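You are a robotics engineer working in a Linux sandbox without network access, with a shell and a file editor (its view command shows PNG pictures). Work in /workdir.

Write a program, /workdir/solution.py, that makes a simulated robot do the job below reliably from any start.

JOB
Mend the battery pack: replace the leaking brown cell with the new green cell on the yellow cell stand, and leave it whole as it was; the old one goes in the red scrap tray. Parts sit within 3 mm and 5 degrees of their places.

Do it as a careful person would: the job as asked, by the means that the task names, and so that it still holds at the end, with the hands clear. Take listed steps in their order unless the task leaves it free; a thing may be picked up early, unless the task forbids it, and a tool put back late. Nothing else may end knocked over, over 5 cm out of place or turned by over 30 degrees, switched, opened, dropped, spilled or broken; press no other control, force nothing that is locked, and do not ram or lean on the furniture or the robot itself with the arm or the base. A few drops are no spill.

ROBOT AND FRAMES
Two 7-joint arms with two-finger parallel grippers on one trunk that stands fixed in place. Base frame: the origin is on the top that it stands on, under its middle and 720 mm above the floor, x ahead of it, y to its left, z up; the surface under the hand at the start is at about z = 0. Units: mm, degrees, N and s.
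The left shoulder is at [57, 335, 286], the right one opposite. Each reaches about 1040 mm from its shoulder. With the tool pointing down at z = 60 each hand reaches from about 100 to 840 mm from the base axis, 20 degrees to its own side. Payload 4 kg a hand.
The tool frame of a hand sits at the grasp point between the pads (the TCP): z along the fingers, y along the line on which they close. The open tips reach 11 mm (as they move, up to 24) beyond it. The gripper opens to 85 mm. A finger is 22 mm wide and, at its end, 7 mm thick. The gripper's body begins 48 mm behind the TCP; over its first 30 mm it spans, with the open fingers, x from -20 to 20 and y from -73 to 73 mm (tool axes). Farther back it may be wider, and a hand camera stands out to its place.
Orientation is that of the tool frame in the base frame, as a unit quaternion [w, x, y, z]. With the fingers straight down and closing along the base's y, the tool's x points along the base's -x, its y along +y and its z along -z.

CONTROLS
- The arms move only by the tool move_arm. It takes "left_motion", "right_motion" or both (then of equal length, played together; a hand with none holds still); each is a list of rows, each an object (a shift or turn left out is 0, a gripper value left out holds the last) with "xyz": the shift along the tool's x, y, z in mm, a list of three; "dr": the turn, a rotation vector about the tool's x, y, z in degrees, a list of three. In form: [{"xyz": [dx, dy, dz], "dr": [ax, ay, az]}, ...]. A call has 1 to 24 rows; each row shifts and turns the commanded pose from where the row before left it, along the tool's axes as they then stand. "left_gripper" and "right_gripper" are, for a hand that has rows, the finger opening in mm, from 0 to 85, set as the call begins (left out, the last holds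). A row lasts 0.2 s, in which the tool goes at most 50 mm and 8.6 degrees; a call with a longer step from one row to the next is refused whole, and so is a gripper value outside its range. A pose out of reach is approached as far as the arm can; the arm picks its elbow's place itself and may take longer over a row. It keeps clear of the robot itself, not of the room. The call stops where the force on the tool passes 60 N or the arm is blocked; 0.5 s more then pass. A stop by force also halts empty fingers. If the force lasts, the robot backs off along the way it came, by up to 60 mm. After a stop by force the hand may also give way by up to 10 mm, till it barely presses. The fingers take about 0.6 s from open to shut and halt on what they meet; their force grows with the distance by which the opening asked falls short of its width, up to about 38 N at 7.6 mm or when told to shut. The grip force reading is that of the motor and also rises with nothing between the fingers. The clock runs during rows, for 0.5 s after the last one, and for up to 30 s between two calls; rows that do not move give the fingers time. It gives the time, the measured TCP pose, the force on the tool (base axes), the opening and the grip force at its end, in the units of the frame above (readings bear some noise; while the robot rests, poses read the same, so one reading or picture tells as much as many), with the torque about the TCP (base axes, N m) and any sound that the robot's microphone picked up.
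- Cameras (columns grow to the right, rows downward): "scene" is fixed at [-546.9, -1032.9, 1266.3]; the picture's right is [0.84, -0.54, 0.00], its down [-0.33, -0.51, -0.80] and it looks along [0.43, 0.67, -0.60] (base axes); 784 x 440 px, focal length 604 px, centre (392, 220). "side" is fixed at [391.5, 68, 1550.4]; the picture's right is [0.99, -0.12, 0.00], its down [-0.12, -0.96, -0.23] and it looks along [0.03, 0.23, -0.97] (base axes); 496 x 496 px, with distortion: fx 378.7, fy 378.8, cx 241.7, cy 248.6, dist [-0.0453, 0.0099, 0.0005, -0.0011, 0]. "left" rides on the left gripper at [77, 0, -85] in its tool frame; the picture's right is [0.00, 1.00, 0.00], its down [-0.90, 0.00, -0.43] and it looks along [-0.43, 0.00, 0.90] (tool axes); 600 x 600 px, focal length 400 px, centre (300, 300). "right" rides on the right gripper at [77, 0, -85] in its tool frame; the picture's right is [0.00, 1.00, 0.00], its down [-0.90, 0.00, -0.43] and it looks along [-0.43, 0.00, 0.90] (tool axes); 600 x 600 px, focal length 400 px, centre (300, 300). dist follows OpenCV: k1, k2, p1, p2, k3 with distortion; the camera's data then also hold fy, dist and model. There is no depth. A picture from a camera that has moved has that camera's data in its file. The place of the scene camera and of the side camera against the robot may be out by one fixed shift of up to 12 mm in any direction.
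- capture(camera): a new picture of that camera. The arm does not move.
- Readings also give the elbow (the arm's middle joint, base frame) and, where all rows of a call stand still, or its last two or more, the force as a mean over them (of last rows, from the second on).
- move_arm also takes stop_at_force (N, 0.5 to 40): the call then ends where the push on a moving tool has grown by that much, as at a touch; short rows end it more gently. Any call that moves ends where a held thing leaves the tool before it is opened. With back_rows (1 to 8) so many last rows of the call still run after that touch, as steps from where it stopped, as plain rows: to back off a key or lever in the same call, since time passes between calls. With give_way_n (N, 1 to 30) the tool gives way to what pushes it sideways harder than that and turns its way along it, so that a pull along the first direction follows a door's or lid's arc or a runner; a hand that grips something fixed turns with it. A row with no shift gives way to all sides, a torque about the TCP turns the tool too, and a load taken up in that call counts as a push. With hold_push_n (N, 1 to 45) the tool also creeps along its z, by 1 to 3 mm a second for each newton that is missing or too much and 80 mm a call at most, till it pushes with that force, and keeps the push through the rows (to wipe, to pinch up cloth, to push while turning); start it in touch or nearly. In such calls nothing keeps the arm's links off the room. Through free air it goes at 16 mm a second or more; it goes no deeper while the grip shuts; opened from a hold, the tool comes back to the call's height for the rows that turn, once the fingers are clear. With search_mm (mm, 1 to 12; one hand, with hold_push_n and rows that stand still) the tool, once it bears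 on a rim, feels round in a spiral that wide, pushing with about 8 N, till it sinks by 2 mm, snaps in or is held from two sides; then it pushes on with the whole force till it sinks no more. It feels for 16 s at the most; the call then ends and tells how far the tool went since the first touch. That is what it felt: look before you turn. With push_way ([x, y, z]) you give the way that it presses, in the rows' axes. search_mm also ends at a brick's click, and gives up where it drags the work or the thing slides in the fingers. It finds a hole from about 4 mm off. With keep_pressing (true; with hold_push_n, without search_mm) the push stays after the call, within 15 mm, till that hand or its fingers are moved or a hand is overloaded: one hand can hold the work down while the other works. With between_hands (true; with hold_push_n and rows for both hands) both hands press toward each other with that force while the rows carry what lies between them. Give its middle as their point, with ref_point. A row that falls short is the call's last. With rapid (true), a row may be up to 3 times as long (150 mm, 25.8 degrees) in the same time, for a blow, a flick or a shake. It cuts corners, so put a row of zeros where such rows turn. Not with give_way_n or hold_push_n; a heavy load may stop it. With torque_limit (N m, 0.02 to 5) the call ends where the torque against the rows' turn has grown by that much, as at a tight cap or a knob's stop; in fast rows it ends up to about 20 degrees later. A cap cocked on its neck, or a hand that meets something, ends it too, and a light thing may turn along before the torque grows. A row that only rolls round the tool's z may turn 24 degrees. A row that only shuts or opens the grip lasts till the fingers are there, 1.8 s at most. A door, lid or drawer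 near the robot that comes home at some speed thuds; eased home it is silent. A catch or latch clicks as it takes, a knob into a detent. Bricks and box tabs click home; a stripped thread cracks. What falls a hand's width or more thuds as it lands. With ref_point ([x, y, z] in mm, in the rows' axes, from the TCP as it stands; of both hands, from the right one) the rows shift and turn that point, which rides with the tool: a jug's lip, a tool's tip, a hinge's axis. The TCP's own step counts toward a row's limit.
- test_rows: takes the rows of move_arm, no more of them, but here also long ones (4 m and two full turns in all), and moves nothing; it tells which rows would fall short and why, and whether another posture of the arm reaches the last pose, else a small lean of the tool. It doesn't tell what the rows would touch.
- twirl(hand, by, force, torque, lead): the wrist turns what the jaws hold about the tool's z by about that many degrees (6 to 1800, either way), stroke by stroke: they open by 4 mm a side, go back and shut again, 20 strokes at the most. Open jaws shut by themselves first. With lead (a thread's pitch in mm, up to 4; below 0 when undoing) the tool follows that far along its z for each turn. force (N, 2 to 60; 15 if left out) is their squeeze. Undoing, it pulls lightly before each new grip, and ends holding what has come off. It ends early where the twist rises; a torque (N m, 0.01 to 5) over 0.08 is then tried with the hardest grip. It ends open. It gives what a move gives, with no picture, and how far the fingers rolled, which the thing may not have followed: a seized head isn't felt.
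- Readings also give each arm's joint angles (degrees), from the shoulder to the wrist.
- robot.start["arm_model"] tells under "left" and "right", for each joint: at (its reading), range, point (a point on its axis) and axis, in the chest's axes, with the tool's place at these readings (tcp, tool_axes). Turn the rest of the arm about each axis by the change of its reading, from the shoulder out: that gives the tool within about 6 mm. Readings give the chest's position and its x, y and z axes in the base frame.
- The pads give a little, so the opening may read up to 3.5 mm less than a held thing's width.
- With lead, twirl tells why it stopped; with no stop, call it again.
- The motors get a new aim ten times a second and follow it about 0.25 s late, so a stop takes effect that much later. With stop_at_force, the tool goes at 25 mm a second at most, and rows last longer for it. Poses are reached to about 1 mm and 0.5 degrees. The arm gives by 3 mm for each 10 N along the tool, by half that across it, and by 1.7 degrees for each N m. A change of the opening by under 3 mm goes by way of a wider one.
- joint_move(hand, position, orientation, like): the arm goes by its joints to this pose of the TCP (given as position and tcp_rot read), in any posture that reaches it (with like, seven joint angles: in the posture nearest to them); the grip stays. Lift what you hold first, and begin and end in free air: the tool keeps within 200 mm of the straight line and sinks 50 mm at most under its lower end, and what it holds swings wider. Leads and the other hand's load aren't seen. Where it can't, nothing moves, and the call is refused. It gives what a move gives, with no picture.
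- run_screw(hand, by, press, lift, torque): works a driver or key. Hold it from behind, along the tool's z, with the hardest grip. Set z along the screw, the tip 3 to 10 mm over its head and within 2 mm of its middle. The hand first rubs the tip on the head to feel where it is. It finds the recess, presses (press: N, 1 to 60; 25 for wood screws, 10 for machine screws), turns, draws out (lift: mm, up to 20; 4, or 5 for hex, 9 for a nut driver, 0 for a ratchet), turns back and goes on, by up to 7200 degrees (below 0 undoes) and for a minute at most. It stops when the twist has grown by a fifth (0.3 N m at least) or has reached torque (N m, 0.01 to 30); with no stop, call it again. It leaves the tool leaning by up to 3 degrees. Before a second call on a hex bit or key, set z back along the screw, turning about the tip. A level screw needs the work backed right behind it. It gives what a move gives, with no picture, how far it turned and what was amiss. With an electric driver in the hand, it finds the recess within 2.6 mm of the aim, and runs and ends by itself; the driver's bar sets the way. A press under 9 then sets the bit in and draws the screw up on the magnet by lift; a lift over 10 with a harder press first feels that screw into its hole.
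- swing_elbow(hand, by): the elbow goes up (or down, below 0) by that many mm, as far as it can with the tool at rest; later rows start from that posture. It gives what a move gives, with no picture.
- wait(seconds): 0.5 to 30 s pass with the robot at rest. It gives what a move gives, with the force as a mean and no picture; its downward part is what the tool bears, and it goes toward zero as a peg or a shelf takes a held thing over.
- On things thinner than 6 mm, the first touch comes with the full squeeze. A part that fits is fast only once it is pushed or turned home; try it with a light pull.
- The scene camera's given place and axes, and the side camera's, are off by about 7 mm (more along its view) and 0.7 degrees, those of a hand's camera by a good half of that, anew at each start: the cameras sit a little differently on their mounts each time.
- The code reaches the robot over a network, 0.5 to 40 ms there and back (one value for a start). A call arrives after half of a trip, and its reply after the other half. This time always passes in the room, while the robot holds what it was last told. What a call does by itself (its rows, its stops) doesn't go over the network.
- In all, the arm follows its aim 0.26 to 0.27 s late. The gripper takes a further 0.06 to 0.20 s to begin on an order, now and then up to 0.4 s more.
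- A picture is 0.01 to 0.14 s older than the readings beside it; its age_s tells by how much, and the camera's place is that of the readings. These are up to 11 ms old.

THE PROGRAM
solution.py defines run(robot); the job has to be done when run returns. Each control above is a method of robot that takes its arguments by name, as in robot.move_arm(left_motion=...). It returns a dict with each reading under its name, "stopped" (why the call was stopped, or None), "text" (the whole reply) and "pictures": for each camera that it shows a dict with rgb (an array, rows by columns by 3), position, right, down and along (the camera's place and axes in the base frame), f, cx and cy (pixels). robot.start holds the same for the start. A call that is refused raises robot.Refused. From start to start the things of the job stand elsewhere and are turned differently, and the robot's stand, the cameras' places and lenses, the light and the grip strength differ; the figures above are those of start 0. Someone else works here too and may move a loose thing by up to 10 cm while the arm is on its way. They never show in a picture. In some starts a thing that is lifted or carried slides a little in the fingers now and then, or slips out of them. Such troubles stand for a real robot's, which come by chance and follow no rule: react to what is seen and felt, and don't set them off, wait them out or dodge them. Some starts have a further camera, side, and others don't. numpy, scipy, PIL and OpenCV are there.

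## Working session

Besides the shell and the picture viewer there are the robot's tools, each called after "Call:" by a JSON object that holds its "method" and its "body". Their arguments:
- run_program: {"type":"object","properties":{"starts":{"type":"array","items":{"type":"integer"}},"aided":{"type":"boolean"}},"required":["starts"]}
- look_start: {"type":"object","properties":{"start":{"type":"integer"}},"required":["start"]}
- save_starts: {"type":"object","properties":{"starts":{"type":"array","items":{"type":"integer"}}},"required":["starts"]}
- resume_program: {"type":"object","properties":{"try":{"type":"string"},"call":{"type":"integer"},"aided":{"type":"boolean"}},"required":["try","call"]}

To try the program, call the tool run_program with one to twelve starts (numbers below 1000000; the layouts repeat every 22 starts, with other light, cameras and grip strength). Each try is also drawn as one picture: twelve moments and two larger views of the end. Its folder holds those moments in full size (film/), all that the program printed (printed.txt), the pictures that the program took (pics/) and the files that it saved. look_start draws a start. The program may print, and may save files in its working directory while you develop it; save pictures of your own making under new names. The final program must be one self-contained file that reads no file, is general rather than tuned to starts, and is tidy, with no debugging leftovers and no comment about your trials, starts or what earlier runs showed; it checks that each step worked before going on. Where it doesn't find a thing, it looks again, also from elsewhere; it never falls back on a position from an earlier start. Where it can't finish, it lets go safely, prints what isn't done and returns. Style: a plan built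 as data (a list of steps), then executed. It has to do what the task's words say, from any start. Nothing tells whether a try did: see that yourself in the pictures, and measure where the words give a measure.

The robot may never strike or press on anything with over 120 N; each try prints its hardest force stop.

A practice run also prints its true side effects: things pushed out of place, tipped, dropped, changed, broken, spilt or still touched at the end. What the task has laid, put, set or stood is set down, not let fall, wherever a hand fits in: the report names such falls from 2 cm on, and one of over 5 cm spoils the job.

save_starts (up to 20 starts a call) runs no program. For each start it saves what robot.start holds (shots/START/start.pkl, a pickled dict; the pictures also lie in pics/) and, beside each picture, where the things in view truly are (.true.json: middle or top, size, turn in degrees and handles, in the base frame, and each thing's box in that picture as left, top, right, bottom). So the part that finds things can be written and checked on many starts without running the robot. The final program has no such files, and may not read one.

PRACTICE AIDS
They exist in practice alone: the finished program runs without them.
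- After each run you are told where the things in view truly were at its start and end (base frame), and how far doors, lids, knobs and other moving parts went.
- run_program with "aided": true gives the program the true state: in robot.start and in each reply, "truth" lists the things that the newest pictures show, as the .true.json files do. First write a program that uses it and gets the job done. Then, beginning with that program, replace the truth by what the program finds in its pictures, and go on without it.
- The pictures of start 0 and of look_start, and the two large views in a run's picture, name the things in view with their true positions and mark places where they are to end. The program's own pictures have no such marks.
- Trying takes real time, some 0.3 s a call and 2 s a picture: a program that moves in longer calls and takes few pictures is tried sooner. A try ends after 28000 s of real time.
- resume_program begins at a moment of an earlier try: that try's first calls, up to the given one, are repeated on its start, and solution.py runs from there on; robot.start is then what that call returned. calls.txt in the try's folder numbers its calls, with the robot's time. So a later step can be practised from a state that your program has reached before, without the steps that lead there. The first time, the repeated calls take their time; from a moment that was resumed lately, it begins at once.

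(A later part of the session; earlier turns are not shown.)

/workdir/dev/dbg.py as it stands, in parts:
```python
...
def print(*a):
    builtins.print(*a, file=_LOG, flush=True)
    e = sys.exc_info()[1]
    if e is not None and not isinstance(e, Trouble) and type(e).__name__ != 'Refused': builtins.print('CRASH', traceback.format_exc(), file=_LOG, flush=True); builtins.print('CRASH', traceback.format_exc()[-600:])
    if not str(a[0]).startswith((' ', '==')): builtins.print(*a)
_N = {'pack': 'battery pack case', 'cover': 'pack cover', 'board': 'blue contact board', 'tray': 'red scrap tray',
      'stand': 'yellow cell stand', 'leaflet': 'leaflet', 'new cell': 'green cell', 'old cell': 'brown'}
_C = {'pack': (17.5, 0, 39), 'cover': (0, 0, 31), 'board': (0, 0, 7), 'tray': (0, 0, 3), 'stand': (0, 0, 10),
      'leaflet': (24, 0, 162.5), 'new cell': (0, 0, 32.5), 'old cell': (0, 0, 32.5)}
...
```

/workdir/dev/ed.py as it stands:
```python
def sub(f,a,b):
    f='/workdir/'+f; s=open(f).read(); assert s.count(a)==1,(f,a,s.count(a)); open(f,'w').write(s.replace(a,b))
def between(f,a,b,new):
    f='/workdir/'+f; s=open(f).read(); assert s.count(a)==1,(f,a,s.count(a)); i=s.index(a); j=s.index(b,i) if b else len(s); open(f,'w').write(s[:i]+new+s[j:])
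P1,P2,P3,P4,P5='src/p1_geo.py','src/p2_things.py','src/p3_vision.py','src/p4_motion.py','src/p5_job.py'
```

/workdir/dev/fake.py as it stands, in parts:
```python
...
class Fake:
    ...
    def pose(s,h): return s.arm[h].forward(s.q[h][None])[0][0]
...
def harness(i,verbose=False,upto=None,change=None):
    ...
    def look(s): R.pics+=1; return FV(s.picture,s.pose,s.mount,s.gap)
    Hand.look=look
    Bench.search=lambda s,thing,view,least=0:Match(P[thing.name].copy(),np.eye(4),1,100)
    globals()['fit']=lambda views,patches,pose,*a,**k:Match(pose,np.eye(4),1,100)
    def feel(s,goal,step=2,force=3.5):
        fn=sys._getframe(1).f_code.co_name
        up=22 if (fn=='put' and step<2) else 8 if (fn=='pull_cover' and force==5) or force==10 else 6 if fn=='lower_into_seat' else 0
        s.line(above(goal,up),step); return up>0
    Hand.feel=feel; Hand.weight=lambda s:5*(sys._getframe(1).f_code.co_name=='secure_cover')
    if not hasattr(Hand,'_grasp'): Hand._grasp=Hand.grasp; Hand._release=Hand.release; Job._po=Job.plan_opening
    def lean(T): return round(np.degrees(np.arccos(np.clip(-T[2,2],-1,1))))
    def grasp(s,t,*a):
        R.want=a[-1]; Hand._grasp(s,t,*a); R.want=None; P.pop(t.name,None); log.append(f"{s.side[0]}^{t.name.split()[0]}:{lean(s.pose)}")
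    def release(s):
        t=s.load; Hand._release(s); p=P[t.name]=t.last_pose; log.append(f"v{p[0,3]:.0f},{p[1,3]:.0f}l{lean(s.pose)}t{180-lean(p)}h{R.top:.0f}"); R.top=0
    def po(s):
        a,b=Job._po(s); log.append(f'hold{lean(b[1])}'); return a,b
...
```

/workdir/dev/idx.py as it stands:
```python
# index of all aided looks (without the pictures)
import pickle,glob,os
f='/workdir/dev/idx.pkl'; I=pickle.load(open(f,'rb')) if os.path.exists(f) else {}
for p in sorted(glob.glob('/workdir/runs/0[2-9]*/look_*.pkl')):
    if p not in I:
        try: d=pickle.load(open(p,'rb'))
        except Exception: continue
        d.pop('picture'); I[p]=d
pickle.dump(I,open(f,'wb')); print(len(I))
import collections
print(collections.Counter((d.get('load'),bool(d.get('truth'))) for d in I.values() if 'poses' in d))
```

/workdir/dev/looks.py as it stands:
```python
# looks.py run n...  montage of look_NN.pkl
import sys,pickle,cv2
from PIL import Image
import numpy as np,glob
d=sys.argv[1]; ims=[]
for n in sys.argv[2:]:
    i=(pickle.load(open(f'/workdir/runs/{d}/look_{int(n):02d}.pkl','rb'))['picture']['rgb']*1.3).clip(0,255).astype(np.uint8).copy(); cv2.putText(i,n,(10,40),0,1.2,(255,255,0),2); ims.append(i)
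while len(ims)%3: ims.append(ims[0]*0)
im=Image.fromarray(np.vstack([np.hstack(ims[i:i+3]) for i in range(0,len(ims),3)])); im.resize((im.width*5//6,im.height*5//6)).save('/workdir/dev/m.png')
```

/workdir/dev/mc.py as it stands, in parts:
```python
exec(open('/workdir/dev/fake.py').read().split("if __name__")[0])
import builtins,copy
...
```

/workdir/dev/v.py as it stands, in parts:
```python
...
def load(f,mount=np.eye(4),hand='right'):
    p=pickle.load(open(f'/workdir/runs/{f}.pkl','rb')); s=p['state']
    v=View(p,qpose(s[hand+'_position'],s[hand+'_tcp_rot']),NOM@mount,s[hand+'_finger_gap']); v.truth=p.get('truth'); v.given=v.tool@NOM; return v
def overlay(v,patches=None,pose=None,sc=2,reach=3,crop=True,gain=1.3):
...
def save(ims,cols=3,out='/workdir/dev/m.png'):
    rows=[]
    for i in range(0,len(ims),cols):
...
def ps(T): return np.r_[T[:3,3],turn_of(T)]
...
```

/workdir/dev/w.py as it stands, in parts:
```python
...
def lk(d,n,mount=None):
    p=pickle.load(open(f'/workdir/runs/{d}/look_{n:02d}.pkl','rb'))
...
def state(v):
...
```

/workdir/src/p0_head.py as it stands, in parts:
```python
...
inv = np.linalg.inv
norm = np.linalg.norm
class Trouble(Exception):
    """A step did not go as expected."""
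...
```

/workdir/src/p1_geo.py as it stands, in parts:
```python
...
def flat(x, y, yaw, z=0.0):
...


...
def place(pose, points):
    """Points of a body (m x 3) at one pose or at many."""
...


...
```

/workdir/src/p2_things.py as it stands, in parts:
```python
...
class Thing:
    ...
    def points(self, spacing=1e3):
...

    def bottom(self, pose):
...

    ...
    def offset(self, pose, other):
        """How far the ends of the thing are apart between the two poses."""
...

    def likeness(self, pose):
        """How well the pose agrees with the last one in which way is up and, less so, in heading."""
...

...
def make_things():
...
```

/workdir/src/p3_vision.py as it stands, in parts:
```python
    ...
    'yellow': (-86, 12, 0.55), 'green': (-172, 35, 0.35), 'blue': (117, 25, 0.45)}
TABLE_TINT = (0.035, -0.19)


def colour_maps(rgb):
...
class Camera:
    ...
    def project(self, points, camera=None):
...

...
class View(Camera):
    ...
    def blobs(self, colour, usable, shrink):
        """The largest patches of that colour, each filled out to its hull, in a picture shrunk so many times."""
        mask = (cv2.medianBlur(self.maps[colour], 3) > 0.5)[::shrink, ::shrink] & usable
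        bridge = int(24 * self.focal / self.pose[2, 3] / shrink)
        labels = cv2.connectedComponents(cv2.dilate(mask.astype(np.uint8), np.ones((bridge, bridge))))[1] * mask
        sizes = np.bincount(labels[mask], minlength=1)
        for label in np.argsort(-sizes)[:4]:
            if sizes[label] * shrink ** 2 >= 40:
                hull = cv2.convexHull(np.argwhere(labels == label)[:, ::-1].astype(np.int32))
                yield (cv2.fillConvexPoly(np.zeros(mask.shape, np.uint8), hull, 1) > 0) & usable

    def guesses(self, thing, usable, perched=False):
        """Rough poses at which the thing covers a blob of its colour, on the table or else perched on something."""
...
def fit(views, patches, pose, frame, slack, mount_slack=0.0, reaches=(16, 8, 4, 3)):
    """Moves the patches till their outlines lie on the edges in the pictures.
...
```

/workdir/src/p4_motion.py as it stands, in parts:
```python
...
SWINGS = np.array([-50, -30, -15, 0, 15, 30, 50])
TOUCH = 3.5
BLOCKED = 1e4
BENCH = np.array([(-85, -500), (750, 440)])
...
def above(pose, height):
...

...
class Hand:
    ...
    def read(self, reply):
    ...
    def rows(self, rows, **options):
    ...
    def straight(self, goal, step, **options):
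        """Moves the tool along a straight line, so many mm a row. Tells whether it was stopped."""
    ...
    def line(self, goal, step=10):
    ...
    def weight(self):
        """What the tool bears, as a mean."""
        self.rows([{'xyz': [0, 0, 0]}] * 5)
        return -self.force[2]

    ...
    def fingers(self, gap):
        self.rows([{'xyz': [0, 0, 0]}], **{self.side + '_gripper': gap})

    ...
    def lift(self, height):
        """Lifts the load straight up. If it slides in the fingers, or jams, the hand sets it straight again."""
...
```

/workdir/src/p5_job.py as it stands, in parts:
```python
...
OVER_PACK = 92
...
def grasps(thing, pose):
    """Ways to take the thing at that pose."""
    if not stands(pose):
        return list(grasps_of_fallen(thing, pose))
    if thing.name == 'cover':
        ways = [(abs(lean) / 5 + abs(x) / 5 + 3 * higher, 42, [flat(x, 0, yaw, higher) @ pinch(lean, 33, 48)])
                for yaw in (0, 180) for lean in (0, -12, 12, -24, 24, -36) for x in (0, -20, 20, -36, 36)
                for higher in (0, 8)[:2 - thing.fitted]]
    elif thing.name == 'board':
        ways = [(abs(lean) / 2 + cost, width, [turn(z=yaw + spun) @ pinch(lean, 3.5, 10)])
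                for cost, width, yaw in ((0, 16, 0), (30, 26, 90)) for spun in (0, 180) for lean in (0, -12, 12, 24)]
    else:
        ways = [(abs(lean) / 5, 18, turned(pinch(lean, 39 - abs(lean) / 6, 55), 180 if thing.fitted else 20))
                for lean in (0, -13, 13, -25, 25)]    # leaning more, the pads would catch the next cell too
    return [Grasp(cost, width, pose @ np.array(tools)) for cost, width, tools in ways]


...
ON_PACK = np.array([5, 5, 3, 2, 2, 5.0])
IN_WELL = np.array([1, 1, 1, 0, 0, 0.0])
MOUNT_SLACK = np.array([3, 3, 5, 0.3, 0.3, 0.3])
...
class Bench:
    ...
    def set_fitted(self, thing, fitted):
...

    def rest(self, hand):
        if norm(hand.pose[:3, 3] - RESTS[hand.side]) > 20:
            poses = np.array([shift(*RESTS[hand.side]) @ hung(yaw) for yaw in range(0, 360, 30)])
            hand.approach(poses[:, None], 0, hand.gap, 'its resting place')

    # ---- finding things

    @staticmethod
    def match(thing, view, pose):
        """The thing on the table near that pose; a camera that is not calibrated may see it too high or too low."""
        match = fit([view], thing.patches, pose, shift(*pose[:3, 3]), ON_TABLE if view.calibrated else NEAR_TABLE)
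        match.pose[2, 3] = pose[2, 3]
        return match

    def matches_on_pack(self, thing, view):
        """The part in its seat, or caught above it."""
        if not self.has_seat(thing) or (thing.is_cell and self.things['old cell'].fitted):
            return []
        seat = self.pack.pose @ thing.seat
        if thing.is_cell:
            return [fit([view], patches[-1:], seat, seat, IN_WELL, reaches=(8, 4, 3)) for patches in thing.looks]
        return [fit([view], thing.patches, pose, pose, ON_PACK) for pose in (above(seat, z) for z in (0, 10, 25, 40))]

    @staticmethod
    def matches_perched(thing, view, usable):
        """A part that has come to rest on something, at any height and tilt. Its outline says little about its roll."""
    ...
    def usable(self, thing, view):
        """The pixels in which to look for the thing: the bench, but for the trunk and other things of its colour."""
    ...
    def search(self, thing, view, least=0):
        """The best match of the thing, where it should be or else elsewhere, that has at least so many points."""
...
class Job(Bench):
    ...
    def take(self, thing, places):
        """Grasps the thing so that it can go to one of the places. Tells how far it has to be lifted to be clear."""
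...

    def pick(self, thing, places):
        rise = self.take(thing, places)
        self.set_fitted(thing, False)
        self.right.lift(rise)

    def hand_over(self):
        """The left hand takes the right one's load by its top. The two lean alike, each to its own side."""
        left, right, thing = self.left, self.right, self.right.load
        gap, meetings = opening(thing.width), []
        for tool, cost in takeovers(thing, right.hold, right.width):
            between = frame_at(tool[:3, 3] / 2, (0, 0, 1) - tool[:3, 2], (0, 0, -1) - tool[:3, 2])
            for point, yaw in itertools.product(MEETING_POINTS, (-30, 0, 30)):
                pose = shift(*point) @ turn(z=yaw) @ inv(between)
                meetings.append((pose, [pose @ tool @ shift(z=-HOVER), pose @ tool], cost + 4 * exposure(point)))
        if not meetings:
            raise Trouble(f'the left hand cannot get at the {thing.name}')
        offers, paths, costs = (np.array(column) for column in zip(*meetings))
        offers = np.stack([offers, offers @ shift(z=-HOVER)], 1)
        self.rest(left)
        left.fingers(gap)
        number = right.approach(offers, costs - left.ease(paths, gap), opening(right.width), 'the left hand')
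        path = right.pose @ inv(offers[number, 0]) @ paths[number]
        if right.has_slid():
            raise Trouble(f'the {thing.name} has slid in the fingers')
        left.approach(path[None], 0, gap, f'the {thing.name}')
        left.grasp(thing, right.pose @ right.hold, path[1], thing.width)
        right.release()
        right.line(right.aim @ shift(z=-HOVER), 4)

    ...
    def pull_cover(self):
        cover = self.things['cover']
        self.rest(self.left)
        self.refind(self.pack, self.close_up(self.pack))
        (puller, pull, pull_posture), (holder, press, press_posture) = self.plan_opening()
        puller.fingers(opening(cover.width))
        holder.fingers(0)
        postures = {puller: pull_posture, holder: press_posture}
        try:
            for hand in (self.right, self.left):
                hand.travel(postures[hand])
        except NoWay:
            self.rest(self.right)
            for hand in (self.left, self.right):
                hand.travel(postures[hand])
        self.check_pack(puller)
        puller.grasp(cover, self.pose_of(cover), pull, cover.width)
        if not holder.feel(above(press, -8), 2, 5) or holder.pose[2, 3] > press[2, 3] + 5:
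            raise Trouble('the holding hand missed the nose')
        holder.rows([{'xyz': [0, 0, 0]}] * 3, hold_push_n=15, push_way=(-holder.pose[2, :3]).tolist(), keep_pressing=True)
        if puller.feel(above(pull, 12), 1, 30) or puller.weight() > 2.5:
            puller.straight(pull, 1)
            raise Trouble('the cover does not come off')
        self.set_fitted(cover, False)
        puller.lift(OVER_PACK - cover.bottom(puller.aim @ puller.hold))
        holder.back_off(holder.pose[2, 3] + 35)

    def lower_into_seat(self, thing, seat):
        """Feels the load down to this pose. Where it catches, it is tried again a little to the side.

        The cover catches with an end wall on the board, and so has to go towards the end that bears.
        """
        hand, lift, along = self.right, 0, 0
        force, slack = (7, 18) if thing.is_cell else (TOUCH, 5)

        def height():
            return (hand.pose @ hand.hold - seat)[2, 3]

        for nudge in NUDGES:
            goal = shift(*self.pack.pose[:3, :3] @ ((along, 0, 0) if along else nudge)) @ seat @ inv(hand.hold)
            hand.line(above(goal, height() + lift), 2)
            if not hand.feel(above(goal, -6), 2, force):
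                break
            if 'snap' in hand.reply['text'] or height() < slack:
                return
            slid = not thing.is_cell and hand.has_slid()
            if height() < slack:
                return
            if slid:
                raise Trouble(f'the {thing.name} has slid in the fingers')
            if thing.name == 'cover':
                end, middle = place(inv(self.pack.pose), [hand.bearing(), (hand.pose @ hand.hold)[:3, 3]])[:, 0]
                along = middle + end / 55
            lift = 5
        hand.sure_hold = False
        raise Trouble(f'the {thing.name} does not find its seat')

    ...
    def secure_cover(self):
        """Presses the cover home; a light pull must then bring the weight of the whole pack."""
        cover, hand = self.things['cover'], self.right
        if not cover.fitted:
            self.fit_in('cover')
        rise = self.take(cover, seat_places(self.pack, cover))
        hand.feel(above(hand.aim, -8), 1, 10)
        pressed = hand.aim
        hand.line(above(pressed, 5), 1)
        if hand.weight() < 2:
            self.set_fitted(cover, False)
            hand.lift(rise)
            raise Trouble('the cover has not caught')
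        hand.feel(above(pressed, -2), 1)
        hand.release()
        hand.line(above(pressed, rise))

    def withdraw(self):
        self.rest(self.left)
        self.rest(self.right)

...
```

```bash
cd /workdir && sed -n '/== take the cover/,/== fit the cover/p' runs/039_start2209/log.txt | cut -c1-200; python dev/looks.py 039_start2204 30 31 33 39 42 53
```

```text
== take the cover off t36 c22
  #9 pack 0.84 n722 [165.8 158.2  39. ] err [-0.2  0.2  0. ] yaw -40.3/-40.0 tilt 0.0/0
  #10 pack 0.98 n518 [166.7 159.6  39. ] err [0.7 1.6 0. ] yaw -39.4/-40.0 tilt 0.0/0
   grasp left cover gap 41.9 tcp [154.4 168.4  88.4] lean 12 F[-0.2 -0.4  0.1]
   t80 c39 right [226.4  99.3  49.3] F[ 0.2  0.2 -0.5] gap 0.0 touch
   t85 c41 left [155.  168.9 100.2] F[ 1.3  0.7 -0.7] gap 41.9  heard: pop
   weight 0.51
  #11 held cover 0.90 n513 d [ 0.  0. -0.  0.  0.  0.] [152.2 169.4 122.4] err [ 0.2 -0.6 -0.6] yaw -40.2/-40.0 tilt 0.1/0
  #12 held cover 0.71 n405 d [ 0.  0. -0.  0.  0.  0.] [ 315.3 -250.4   75.4] err [ 0.3 -0.4 -0.6] yaw 0.1/0.0 tilt 0.1/0
   t117 c55 left [ 317.5 -249.7   58.2] F[0.  0.3 0.6] gap 41.9 touch
  mount left [-0.98, 0.51, -1.41, -0.02, -0.09, 0.37] [165.8 158.2  39. ] err [-5.2  7.2  0. ] yaw -40.3/-42.0 tilt 0.0/0
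== take the contact board off t130 c62
  #13 pack 0.96 n599 [170.  151.2  39. ] err [-1.   0.2 -0. ] yaw -42.2/-42.0 tilt 0.0/0
  #14 pack 0.96 n576 [170.9 150.7  39. ] err [-0.1 -0.3 -0. ] yaw -42.2/-42.0 tilt 0.0/0
   grasp right board gap 16.0 tcp [157.6 162.5  97. ] lean 0 F[0.3 0.1 0.2]
  #15 held board 0.99 n152 d [-0.1 -0.4 -1.4  0.2 -0.3 -0.2] [158.1 162.7 121.8] err [0.1 0.7 1.8] yaw -42.3/-42.0 tilt 0.5/0
  #16 held board 1.00 n152 d [0. 0. 0. 0. 0. 0.] [ 39.6 150.1  51.7] err [0.6 0.1 1.7] yaw -60.1/-60.0 tilt 0.1/0
   t161 c81 right [ 39.6 149.9  27.8] F[-0.5 -0.7  0.8] gap 16.0 touch
== find the leaking cell t164 c83
  #17 pack 0.96 n266 [170.5 150.9  39. ] err [-0.5 -0.1 -0. ] yaw -42.3/-42.0 tilt 0.0/0
== put the leaking cell in the scrap tray t177 c87
  #18 pack 0.99 n282 [170.9 150.5  39. ] err [-0.1 -0.5 -0. ] yaw -42.3/-42.0 tilt 0.0/0
   grasp right old cell gap 17.6 tcp [175.8 143.1  67.4] lean 13 F[-0.3 -0.1  0.8]
  #19 held old cell 0.86 n54 d [ 0.  0.  0. -0.  0. -0.] [174.4 147.6 124.4] err [0.4 0.6 0.4] yaw -42.6/-43.0 tilt 0.3/1
  #20 held old cell 0.87 n55 d [ 0.  0.  0. -0.  0. -0.] [  53.7 -175.6   71.4] err [-0.3 -0.6  0.4] yaw -130.0/-130.0 tilt 61.7/62
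  #20 tray 0.89 n214 [  59.2 -170.3    3. ] err [-0.8 -0.3 -0. ] yaw 89.9/-90.0 tilt 0.0/None
   t207 c103 right [  69.6 -157.4   42.5] F[ 0.4 -0.9 -0.5] gap 17.6 touch
  #21 tray 1.00 n217 [  59.6 -170.1    3. ] err [-0.4 -0.1 -0. ] yaw 89.8/-90.0 tilt 0.0/None
== fit the new cell t215 c108
  #22 new cell 1.00 n40 [217.2 -27.7  32.5] err [ 0.2  0.3 -0.5] yaw -4.9/-65.0 tilt 0.0/0
  #23 new cell 1.00 n85 [217.1 -28.3  32.5] err [ 0.1 -0.3 -0.5] yaw -1.9/-65.0 tilt 0.0/0
   grasp right new cell gap 18.2 tcp [217.1 -27.6  62.1] lean 0 F[-0.1  0.1 -0. ]
  #24 held new cell 0.86 n70 d [0. 0. 0. 0. 0. 0.] [217.4 -27.6  78. ] err [-0.6  0.4  0. ] yaw 175.0/-65.0 tilt 0.3/0
  #25 held new cell 0.80 n64 d [0. 0. 0. 0. 0. 0.] [119.  129.8 134.4] err [-0.   0.8 -0.6] yaw 137.8/-102.0 tilt 0.1/0
  #25 pack 0.89 n387 [170.1 149.6  39. ] err [ 0.1 -0.4 -0. ] yaw -42.7/-43.0 tilt 0.0/0
   seat [174.1 145.9  66.1]
   t247 c124 right [174.3 146.3  65.9] F[-0.3  0.5  0.8] gap 18.2 touch
  #26 pack 0.99 n339 [170.3 149.5  39. ] err [ 0.3  0.5 -0. ] yaw -42.8/-43.0 tilt 0.0/0
  #26 new cell 0.97 n33 [174.  146.1  36. ] err [-1.   1.1 -1. ] yaw -42.8/-103.0 tilt 0.0/0
== see that the pack holds five green cells t251 c128
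  #27 pack 0.95 n274 [169.9 149.2  39. ] err [-0.1  0.2 -0. ] yaw -42.8/-43.0 tilt 0.0/0
== fit the contact board t262 c131
  #28 board 0.86 n157 [ 40.4 149.5   7. ] err [ 0.4 -0.5  0. ] yaw -60.4/-60.0 tilt 0.0/0
  #29 board 0.96 n202 [ 39.3 150.    7. ] err [-0.7  0.  -0. ] yaw -60.3/-60.0 tilt 0.0/0
   grasp right board gap 16.2 tcp [ 39.2 149.9  26.4] lean 0 F[ 0.1 -0.1  0.1]
  #30 held board 0.99 n153 d [-0.  0.  0. -0.  0.  0.] [ 38.3 150.1  53.1] err [0.3 0.1 0.1] yaw -60.4/-60.0 tilt 0.2/0
  #31 held board 1.00 n154 d [-0.  0.  0. -0.  0.  0.] [131.7  89.6 109.1] err [-0.3  0.6  0.1] yaw -42.9/-43.0 tilt 0.2/0
  #31 pack 0.94 n219 [170.2 149.2  39. ] err [ 0.2  0.2 -0. ] yaw -42.8/-43.0 tilt 0.0/0
   seat [157.4 161.   95.4]
   t290 c147 right [157.8 161.3  95.6] F[-1.1 -0.3 -0.2] gap 16.2 touch
  #32 pack 0.93 n459 [169.9 148.2  39. ] err [-0.1 -0.8 -0. ] yaw -42.8/-43.0 tilt 0.0/0
  #32 board 0.89 n183 [156.9 160.   78.7] err [-0.1  0.   2.7] yaw -42.7/-43.0 tilt 0.1/0
== fit the cover t295 c151
```

View /workdir/dev/m.png

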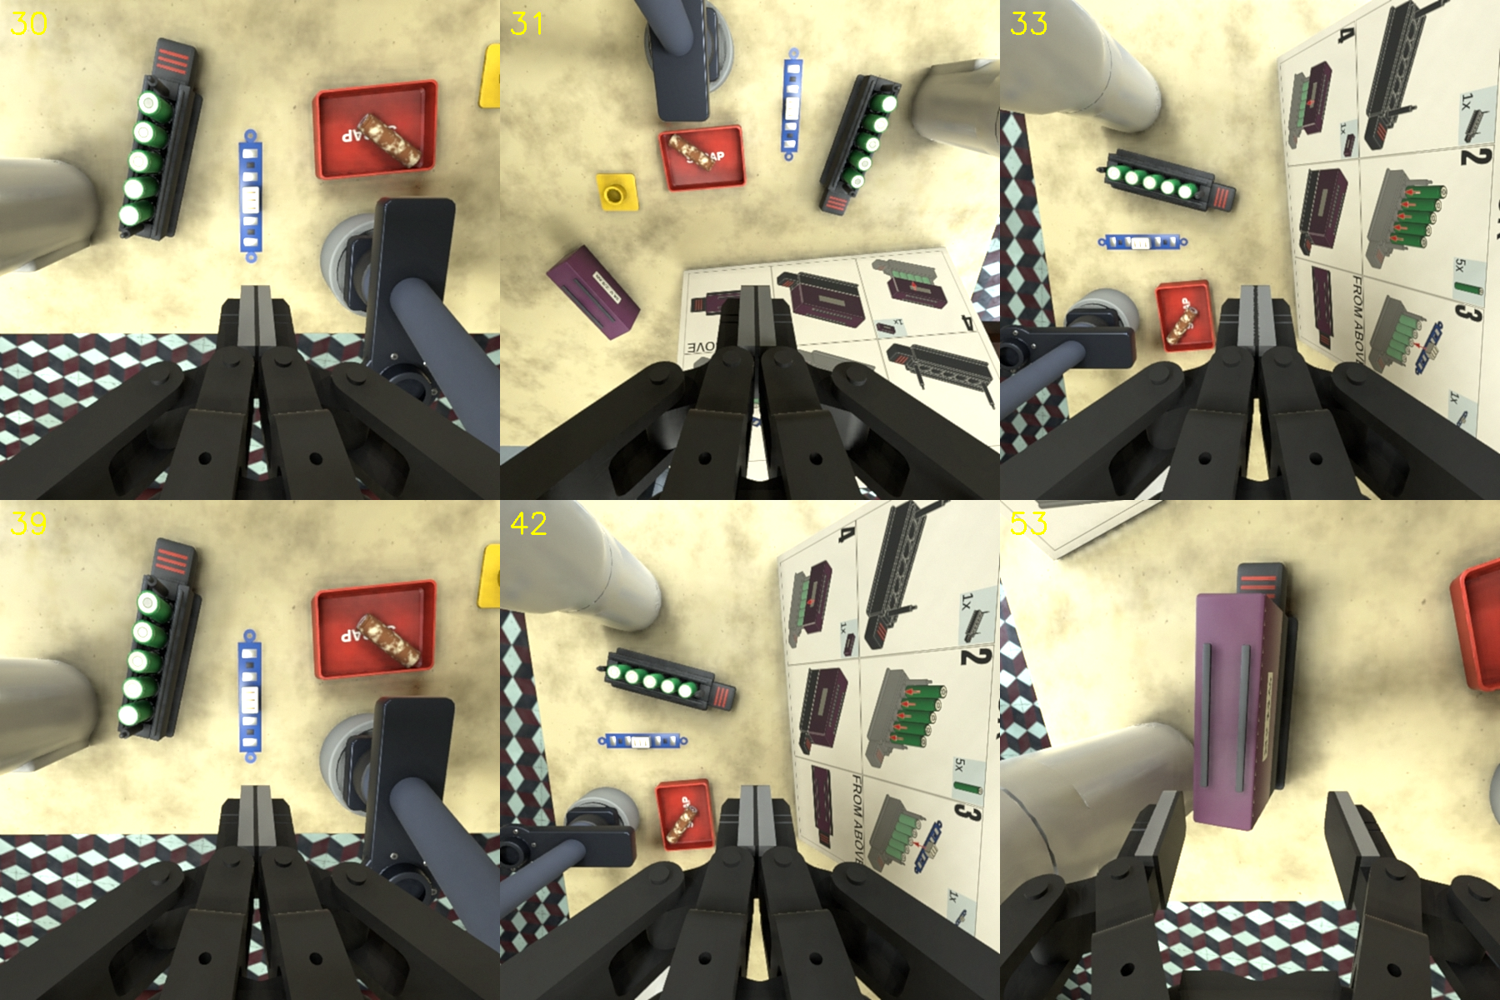

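```bash
cd /workdir && cat > dev/t.py <<'E'
exec(open('/workdir/dev/w.py').read())
ims=[]
for n in (30,33):
    v=lk('039_start2204',n); j=state(v); T=j.things['board']; u=j.usable(T,v)
    G=v.guesses(T,u); print(n,[ (ps(g),) for g in G])
    true=flat(65,125,0); m=j.match(T,v,true); print('from truth',m.share,m.count,ps(m.pose))
    for g in G: m=j.match(T,v,g); print(m.share,m.count,ps(m.pose))
    ims+= [overlay(v,T.patches,true,5,gain=1)]
    c=v.project(place(true,T.points())); lo=(c.min(0)-15).astype(int); hi=(c.max(0)+15).astype(int)
    ims+=[cv2.resize(np.dstack([v.maps['blue']*255]*2+[u*255]).astype(np.uint8)[lo[1]:hi[1],lo[0]:hi[0]],None,fx=5,fy=5,interpolation=0)]
    p=v.project(place(true,[(x,10,1.5) for x in range(-50,51,20)])).round().astype(int); print(v.rgb[p[:,1],p[:,0]])
v=lk('039_start2204',53); j=state(v); T=j.things['cover']
for m in j.matches_on_pack(T,v): print(m.share,m.count,ps(inv(j.pack.pose@T.seat)@m.pose))
S=j.pack.pose@T.seat; m=fit([v],T.patches,S,S,np.array([1,1,1,.2,.2,.5]),reaches=(8,4,3)); print('tight',m.share,m.count,ps(inv(S)@m.pose))
ims+=[overlay(v,T.patches,m.pose,3,gain=1)]
save(ims,5)
E
python dev/t.py
```

```text
30 [(array([-15. , 127.8,  12. , 107.8,  -7.5,  -5.5]),), (array([ -15.2,  122.3,   12. , -108. ,    3.8,   -2.7]),), (array([ -12.1,  128.1,   12. , -107.7,    9.4,   -6.8]),)]
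from truth 0.7796610169491526 92 [ 65.7 124.3   0.    0.    0.    0.3]
0.4 18 [-17.6 129.4  12.  107.5 -11.9  -8.6]
0.5434782608695652 25 [ -14.8  117.7   12.  -108.     2.8   -2. ]
0.425531914893617 20 [ -14.2  124.1   12.  -107.7    8.8   -6.4]
[[ 78.  99. 151.]
 [ 97. 117. 165.]
 [130. 141. 164.]
 [138. 148. 175.]
 [ 99. 117. 162.]
 [ 66.  89. 139.]]
33 []
from truth 0.5125 41 [ 65.2 125.7   0.    0.    0.    0.5]
[[ 56.  81. 139.]
 [ 63.  91. 148.]
 [ 63.  80. 118.]
 [ 81.  97. 132.]
 [114. 133. 173.]
 [115. 130. 164.]]
0.7775467775467776 374 [-2.3  8.2 -3.2  7.1  2.3  0.6]
0.7775467775467776 374 [-2.3  8.1 -2.8  7.2  2.2  0.5]
0.3497942386831276 170 [-11.   -3.3  53.2  10.2  -1.   -0.2]
0.2167689161554192 106 [-0.7 -1.3 37.6 -8.8  4.   0.7]
tight 0.8061855670103093 391 [-0.9 -0.1 -0.9 -0.  -0.  -0. ]
```

View /workdir/dev/m.png

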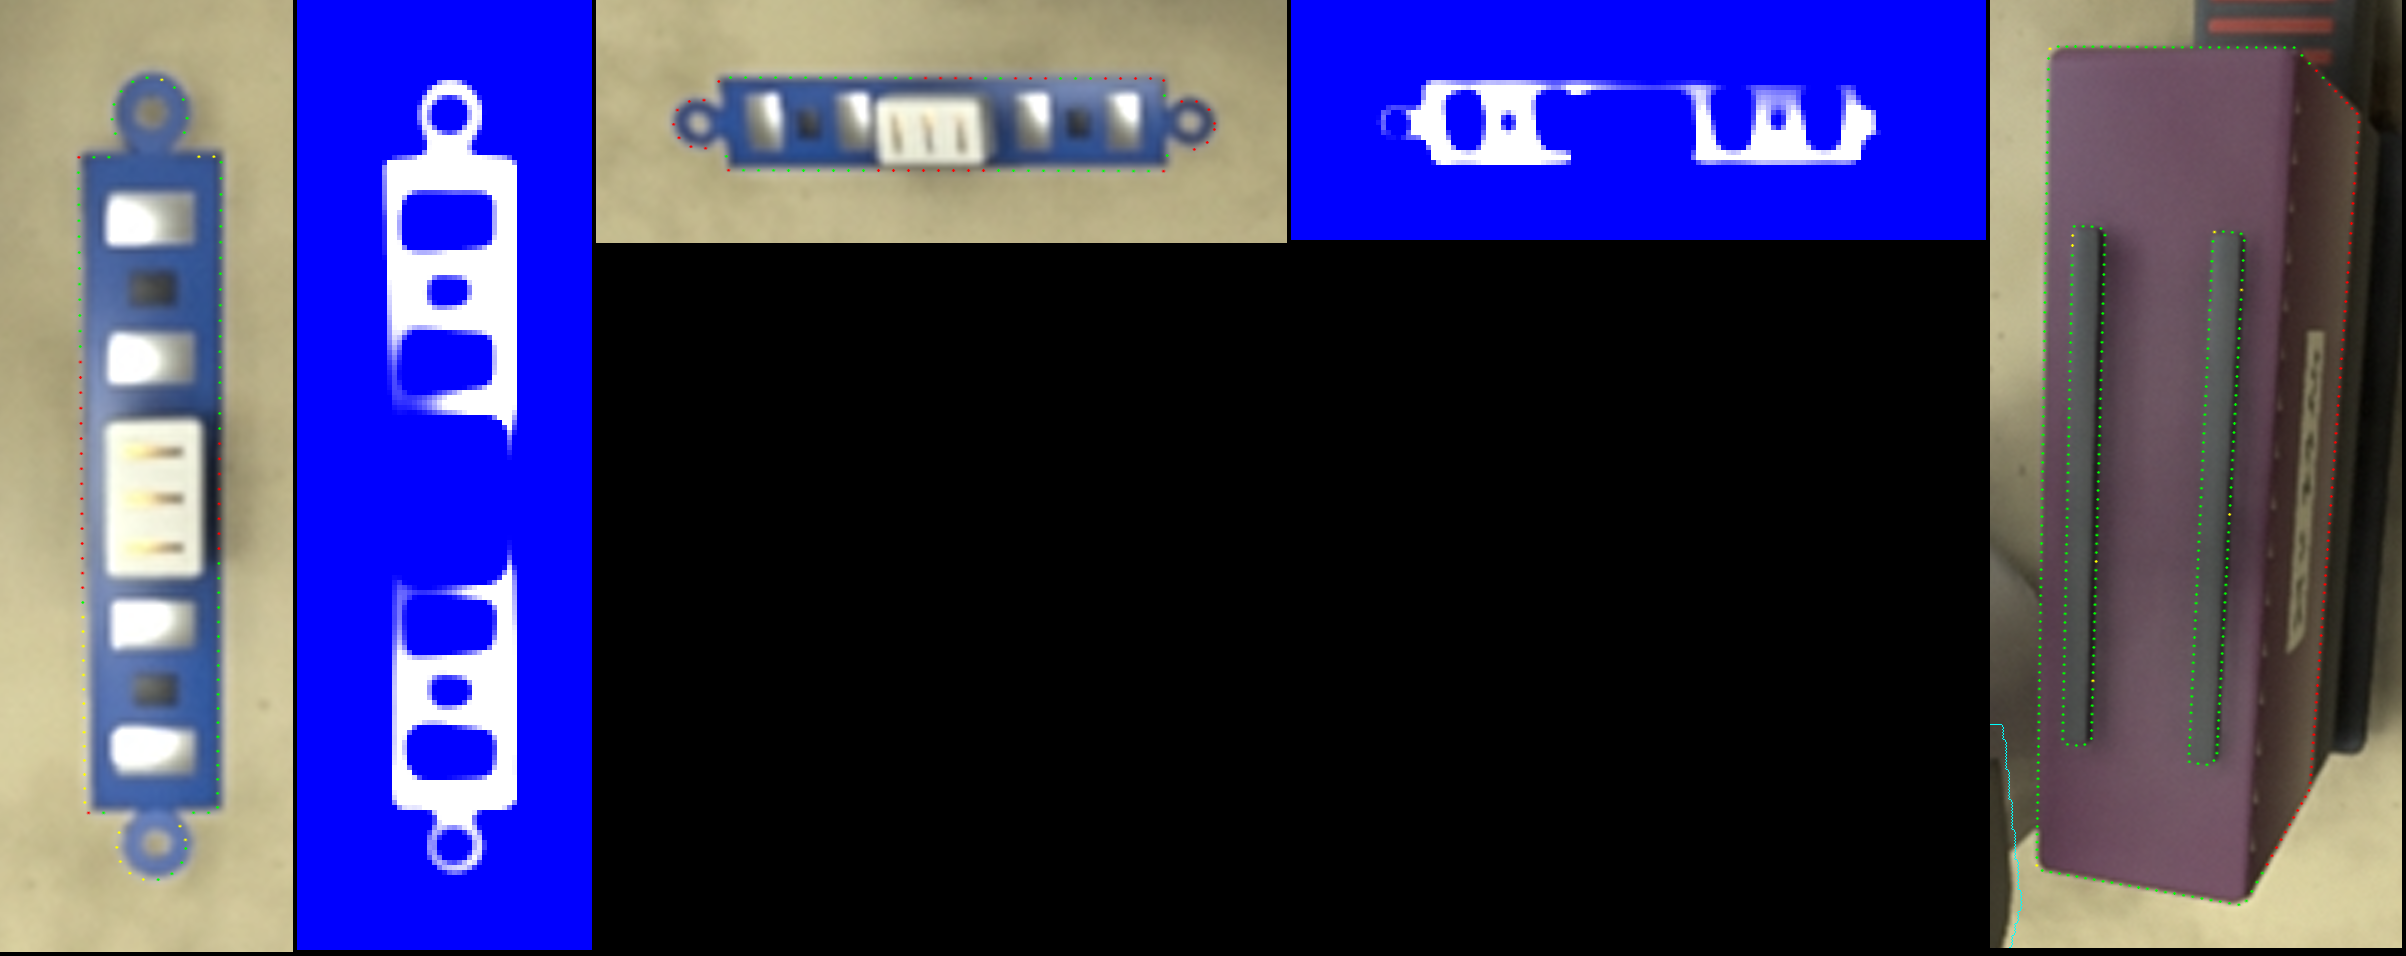

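```bash
cd /workdir && sed -n 36,64p runs/039_start2209/calls.txt | cut -c1-260; python - <<'E'
import pickle
for n in range(9,15):
    d=pickle.load(open(f'/workdir/runs/039_start2209/look_{n:02d}.pkl','rb'))
    print(n,d['side'],d['time'],[(t['centre'],t['yaw']) for t in d['truth'] if 'case' in t['name']])
E
```

```text
36 70.9 s capture
37 74.8 s move_arm
38 76.3 s move_arm
39 80.4 s move_arm
40 81.5 s move_arm
41 84.7 s move_arm
42 86.3 s move_arm
43 89.4 s move_arm
44 89.4 s capture
45 95.4 s joint_move
46 98.0 s joint_move
47 100.3 s joint_move
48 103.1 s joint_move
49 106.4 s joint_move
50 108.4 s joint_move
51 110.4 s joint_move
52 110.5 s capture
53 112.0 s move_arm
54 114.4 s move_arm
55 117.0 s move_arm
56 118.2 s move_arm
57 119.7 s move_arm
58 122.0 s joint_move
59 124.1 s joint_move
60 126.3 s joint_move
61 128.6 s joint_move
62 130.4 s joint_move
63 133.1 s move_arm
64 134.8 s joint_move
9 right 38.6 [([166.0, 158.0, 39.0], -40.0)]
10 left 70.9 [([166.0, 158.0, 39.0], -40.0)]
11 left 89.4 [([166.0, 159.0, 39.0], -40.0)]
12 left 110.4 [([171.0, 151.0, 39.0], -42.0)]
13 right 139.5 [([171.0, 151.0, 39.0], -42.0)]
14 right 142.2 [([171.0, 151.0, 39.0], -42.0)]
```

```bash
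cd /workdir && cat > dev/t0.py <<'E'
exec(open('/workdir/dev/ed.py').read())
sub(P3,"bridge = int(24 * self.focal / self.pose[2, 3] / shrink)","bridge = int(BRIDGES.get(colour, 24) * self.focal / self.pose[2, 3] / shrink)")
sub(P3,"TABLE_TINT = (0.035, -0.19)\n","TABLE_TINT = (0.035, -0.19)\nBRIDGES = {'blue': 50}      # the handle of the board parts its blue in two\n")
between(P5,"        if thing.is_cell:\n            return [fit([view], patches[-1:]","    @staticmethod\n    def matches_perched","""        if thing.is_cell:
            return [fit([view], patches[-1:], seat, seat, IN_SEAT, reaches=(8, 4, 3)) for patches in thing.looks]
        caught = [fit([view], thing.patches, pose, pose, ON_PACK) for pose in (above(seat, z) for z in (0, 10, 25, 40))]
        return [fit([view], thing.patches, seat, seat, IN_SEAT, reaches=(8, 4, 3)), *caught]

""")
sub(P5,"IN_WELL = np.array","IN_SEAT = np.array")
sub(P5,"ways = [(abs(lean) / 5 + abs(x) / 5 + 3 * higher, 42,","ways = [(abs(lean) / 5 + abs(x) / (5 if thing.fitted else 2.5) + 3 * higher, 42,")
between(P5,"        if not holder.feel(above(press, -8), 2, 5)","    def lower_into_seat","""        try:
            if not holder.feel(above(press, -8), 2, 5) or holder.pose[2, 3] > press[2, 3] + 5:
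                raise Trouble('the holding hand missed the nose')
            holder.rows(STILL * 3, hold_push_n=15, push_way=(-holder.pose[2, :3]).tolist(), keep_pressing=True)
            if puller.feel(above(pull, 12), 1, 30) or puller.weight() > 2.5:
                puller.straight(pull, 1)
                raise Trouble('the cover does not come off')
            self.set_fitted(cover, False)
            puller.lift(OVER_PACK - cover.bottom(puller.aim @ puller.hold))
        finally:
            holder.straight(above(holder.aim, 28), 4)

""")
sub(P4,"self.rows([{'xyz': [0, 0, 0]}] * 5)","self.rows(STILL * 5)")
sub(P4,"self.rows([{'xyz': [0, 0, 0]}], **","self.rows(STILL, **")
sub(P4,"TOUCH = 3.5\n","STILL = [{'xyz': [0, 0, 0]}]\nTOUCH = 3.5\n")
between(P5,"    def pick(self, thing, places):","    def hand_over",'''    def has_caught(self, rise):
        """Pulls lightly at the cover in the fingers. If that brings the weight of the whole pack, it is left on."""
        hand, cover, start = self.right, self.right.load, self.right.aim
        if cover.name != 'cover' or cover.offset(hand.pose @ hand.hold, self.pack.pose @ cover.seat) > 15:
            return False
        hand.line(above(start, 5), 1)
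        self.set_fitted(cover, hand.weight() > 2)
        if cover.fitted:
            hand.feel(above(start, -2), 1)
            hand.release()
            hand.line(above(start, rise))
        return cover.fitted

    def pick(self, thing, places):
        rise = self.take(thing, places)
        if self.has_caught(rise):
            raise Trouble('the cover has caught on the pack')
        self.set_fitted(thing, False)
        self.right.lift(rise)

''')
between(P5,"        pressed = hand.aim\n","    def withdraw","""        if not self.has_caught(rise):
            hand.lift(rise)
            raise Trouble('the cover has not caught')

""")
sub('dev/fake.py',"sys._getframe(1).f_code.co_name=='secure_cover'","sys._getframe(2).f_code.co_name=='secure_cover'")
E
python dev/t0.py && sed -n '/def secure_cover/,/def withdraw/p' src/p5_job.py && cat > dev/t.py <<'E'
exec(open('/workdir/dev/w.py').read())
for n in (30,31,32,33,39,40,41,42):
    v=lk('039_start2204',n); j=state(v); T=j.things['board']; m=j.search(T,v); print(n,m and (m.share,m.count,ps(m.pose)))
for r,n in (('039_start2204',53),('039_start2204',55),('037_start1104',55)):
    v=lk(r,n); j=state(v); T=j.things['cover']; j.set_fitted(T,False); m=j.search(T,v); print(n,m.share,m.count,ps(inv(j.pack.pose@T.seat)@m.pose))
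E
python dev/t.py; python dev/fake.py 4 9 | cut -c1-300
```

```text
    def secure_cover(self):
        """Presses the cover home; a light pull must then bring the weight of the whole pack."""
        cover, hand = self.things['cover'], self.right
        if not cover.fitted:
            self.fit_in('cover')
        rise = self.take(cover, seat_places(self.pack, cover))
        hand.feel(above(hand.aim, -8), 1, 10)
        if not self.has_caught(rise):
            hand.lift(rise)
            raise Trouble('the cover has not caught')

    def withdraw(self):
30 (np.float64(0.7966101694915254), np.int64(94), array([ 65.7, 124.2,   0.3, -13.8,  -0.2,   0.3]))
31 (np.float64(0.5555555555555556), np.int64(55), array([ 64.3, 125. ,  -0. ,   0. ,   0. ,   0.1]))
32 (np.float64(0.45161290322580644), np.int64(42), array([ 74.1, 126. ,   0. ,   0. ,   0. ,   0.4]))
33 (np.float64(0.5384615384615384), np.int64(42), array([ 55.8, 125.5,   0. ,   0. ,   0. ,   0.3]))
39 (np.float64(0.8083333333333333), np.int64(97), array([ 65.2, 125. ,   1.5,  16.6,  -1.3,   0.5]))
40 (np.float64(0.5454545454545454), np.int64(54), array([ 63.9, 125.1,   0. ,   0. ,   0. ,   0. ]))
41 (np.float64(0.5408163265306123), np.int64(53), array([ 63.1, 125.3,   0. ,   0. ,   0. ,   0.3]))
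42 (np.float64(0.5875), np.int64(47), array([ 65.5, 124.9,   0. ,   0. ,   0. ,   0.8]))
53 0.8061855670103093 391 [-0.9 -0.1 -0.9  0.   0.  -0. ]
55 0.8542094455852156 416 [-2.5  5.8 -2.4  4.8  3.2  0.9]
55 0.8295218295218295 399 [-1.3  7.6 -2.6  6.3  1.8  0.4]
4 cpu23 sim355 c159 p37 hold56 l^cover:36 v340,-175l36t0h96 r^board:12 v65,125l12t0h114 r^old:25 v108,-23l37t62h127 r^new:13 v121,211l13t0h102 r^board:12 v99,217l12t0h102 r^cover:12 v99,217l12t0h104 r^cover:0 v99,217l0t0h0
9 cpu22 sim312 c149 p37 hold44 l^cover:12 v315,-250l12t0h101 r^board:0 v65,125l0t0h114 r^old:13 v36,-198l49t62h99 r^new:0 v170,155l0t0h102 r^board:0 v152,170l0t0h102 r^cover:0 v152,170l0t0h102 r^cover:0 v152,170l0t0h0
```

```bash
cd /workdir && python dev/idx.py && cat > dev/srch.py <<'E'
# all saved searches of a part, with the matches that they weighed
exec(open('/workdir/dev/hold.py').read().split("if __name__")[0])
import re
def all_matches(j,thing,view):
    believed=thing.pose; M=[] if believed is None else [('believed',j.match(thing,view,believed))]
    u=j.usable(thing,view); M+=[('table',j.match(thing,view,p)) for p in view.guesses(thing,u)]
    M+=[('seat' if i==0 or thing.is_cell else 'caught',m) for i,m in enumerate(j.matches_on_pack(thing,view)) if m.share>0.6]
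    if not any(m.share>0.8 and m.count>=thing.least for _,m in M): M+=[('perched',m) for m in j.matches_perched(thing,view,u)]
    return M
if __name__=='__main__':
  out=[]
  for f in sorted(glob.glob(sys.argv[1]+'/log.txt')):
    run=f.split('/')[-2]
    for m in re.finditer(r'^  #(\d+) (cover|board|new cell|old cell) ',open(f).read(),re.M):
        n,name=int(m[1]),m[2]; v=lk(run,n); d=v.d
        if not d['calibrated'] or not d['truth'] or d['load']: continue
        j=state(v); T=j.things[name]
        if T.fitted: j.set_fitted(T,False)
        if j.pack.pose is None: continue
        M=all_matches(j,T,v)
        out.append((run,n,name,T.last_pose,[(k,m.share,m.count,m.pose) for k,m in M],[t for t in d['truth'] if _N[name] in t['name'] and 'centre' in t]))
  pickle.dump(out,open(sys.argv[2],'wb')); print(len(out))
E
(timeout 570 python dev/srch.py '/workdir/runs/03[579]_*' /tmp/s1.pkl & timeout 570 python dev/srch.py '/workdir/runs/038_*' /tmp/s2.pkl; wait)
```

```text
3137
Counter({(None, True): 2191, ('cover', True): 358, ('board', True): 244, ('new cell', True): 204, ('old cell', True): 140})
208
326
```

```bash
cd /workdir && cat > dev/t.py <<'E'
exec(open('/workdir/dev/hold.py').read().split("if __name__")[0])
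D=pickle.load(open('/tmp/s1.pkl','rb'))+pickle.load(open('/tmp/s2.pkl','rb')); TH=make_things()
def pick(T,M,f):
    def slant(p): return np.degrees(np.arccos(min(1,max(abs(p[2,:3])@abs(r[2,:3]) for r in T.rests))))
    return max((m for m in M if m[1]>0.45 and m[2]>=T.least),default=None,key=lambda m:m[1]*m[2]*(1+.25*T.likeness(m[3]))*(f if slant(m[3])>2 else 1))
def err(T,m,ts):
    c=place(m[3],[_C[T.name]])[0]; t=min(ts,key=lambda t:norm(c-t['centre'])); tl=np.degrees(np.arccos(np.clip(m[3][2,2],-1,1)))
    return np.array([norm(c-t['centre']),min(abs(tl-t['tilt']),abs(180-tl-t['tilt'])),t['tilt']])
F=(1,.9,.8,.7); bad=np.zeros(len(F),int)
for run,n,name,last,M,ts in D:
    T=TH[name]; T.last_pose=last; P=[pick(T,M,f) for f in F]
    if P[0] is None or not ts: continue
    E=[err(T,m,ts) for m in P]; b=[e[0]>4 or e[1]>4 for e in E]; bad+=b
    if any(b): print(run,n,name,*[f'{m[0]} {m[1]:.2f} {m[2]} {e}' for i,(m,e) in enumerate(zip(P,E)) if i==0 or m is not P[i-1]],[i for i in range(1,4) if P[i] is not P[i-1]])
print(bad)
E
python dev/t.py
```

```text
035_start0 13 cover perched 0.73 130 [10.  14.1 85. ] table 0.74 130 [ 3.4  5.  85. ] [1]
035_start0 33 cover believed 0.83 195 [ 4.2  5.  85. ] []
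035_start0 34 cover table 0.74 177 [ 3.9  5.  85. ] []
037_start1100 13 cover perched 0.56 123 [22.5 81.4 90. ] table 0.78 102 [ 6.2  0.  90. ] [1]
037_start1101 43 cover table 0.99 327 [3.2 6.  6. ] []
037_start1101 44 cover believed 0.88 430 [3.4 6.  6. ] []
037_start1101 45 cover believed 0.72 426 [3.3 6.  6. ] []
037_start1103 14 cover table 0.99 77 [56.5 55.  55. ] []
037_start1103 24 cover perched 0.69 293 [28.5  8.8 38. ] []
037_start1104 55 cover caught 0.83 399 [5.1 6.6 0. ] seat 0.80 390 [0.7 0.  0. ] [1]
037_start1105 13 cover perched 0.64 101 [ 20.6  89.9 180. ] perched 0.55 115 [ 13.3  88.9 180. ] [1]
037_start1105 47 cover perched 0.87 84 [ 34.1  88.6 180. ] []
037_start1108 46 cover table 0.88 157 [ 3.3  5.  95. ] []
037_start1108 47 cover table 0.65 157 [ 3.9  5.  95. ] []
037_start1109 20 old cell perched 0.79 55 [14.2 29.8 90. ] table 0.75 51 [ 0.6  0.  90. ] [2]
039_start2204 30 board perched 0.80 94 [ 1.1 13.8  0. ] table 0.78 92 [1. 0. 0.] [1]
039_start2204 32 board table 0.45 42 [9.1 0.  0. ] []
039_start2204 33 board table 0.54 42 [9.2 0.  0. ] []
039_start2204 39 board perched 0.81 97 [ 2.3 16.7  0. ] table 0.79 93 [0.4 0.  0. ] [1]
039_start2204 55 cover believed 0.88 427 [5.  7.5 0. ] seat 0.82 398 [0.9 0.  0. ] [2]
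039_start2204 59 cover caught 0.96 323 [5.5 2.9 0. ] []
038_start1128 41 cover table 1.00 176 [ 4.5  0.  90. ] []
038_start1132 40 board perched 0.75 89 [ 2.1 14.   0. ] table 0.75 88 [0.8 0.  0. ] [1]
038_start1132 41 board believed 0.82 150 [ 1.4 14.   0. ] table 0.82 150 [0.5 0.  0. ] [1]
038_start1136 25 new cell perched 0.76 48 [41.2 16.6 43. ] []
038_start1137 40 cover table 0.54 80 [ 37.9  90.  180. ] []
038_start1137 43 cover table 0.68 98 [ 18.  38. 128.] []
[27 22 20 20]
```

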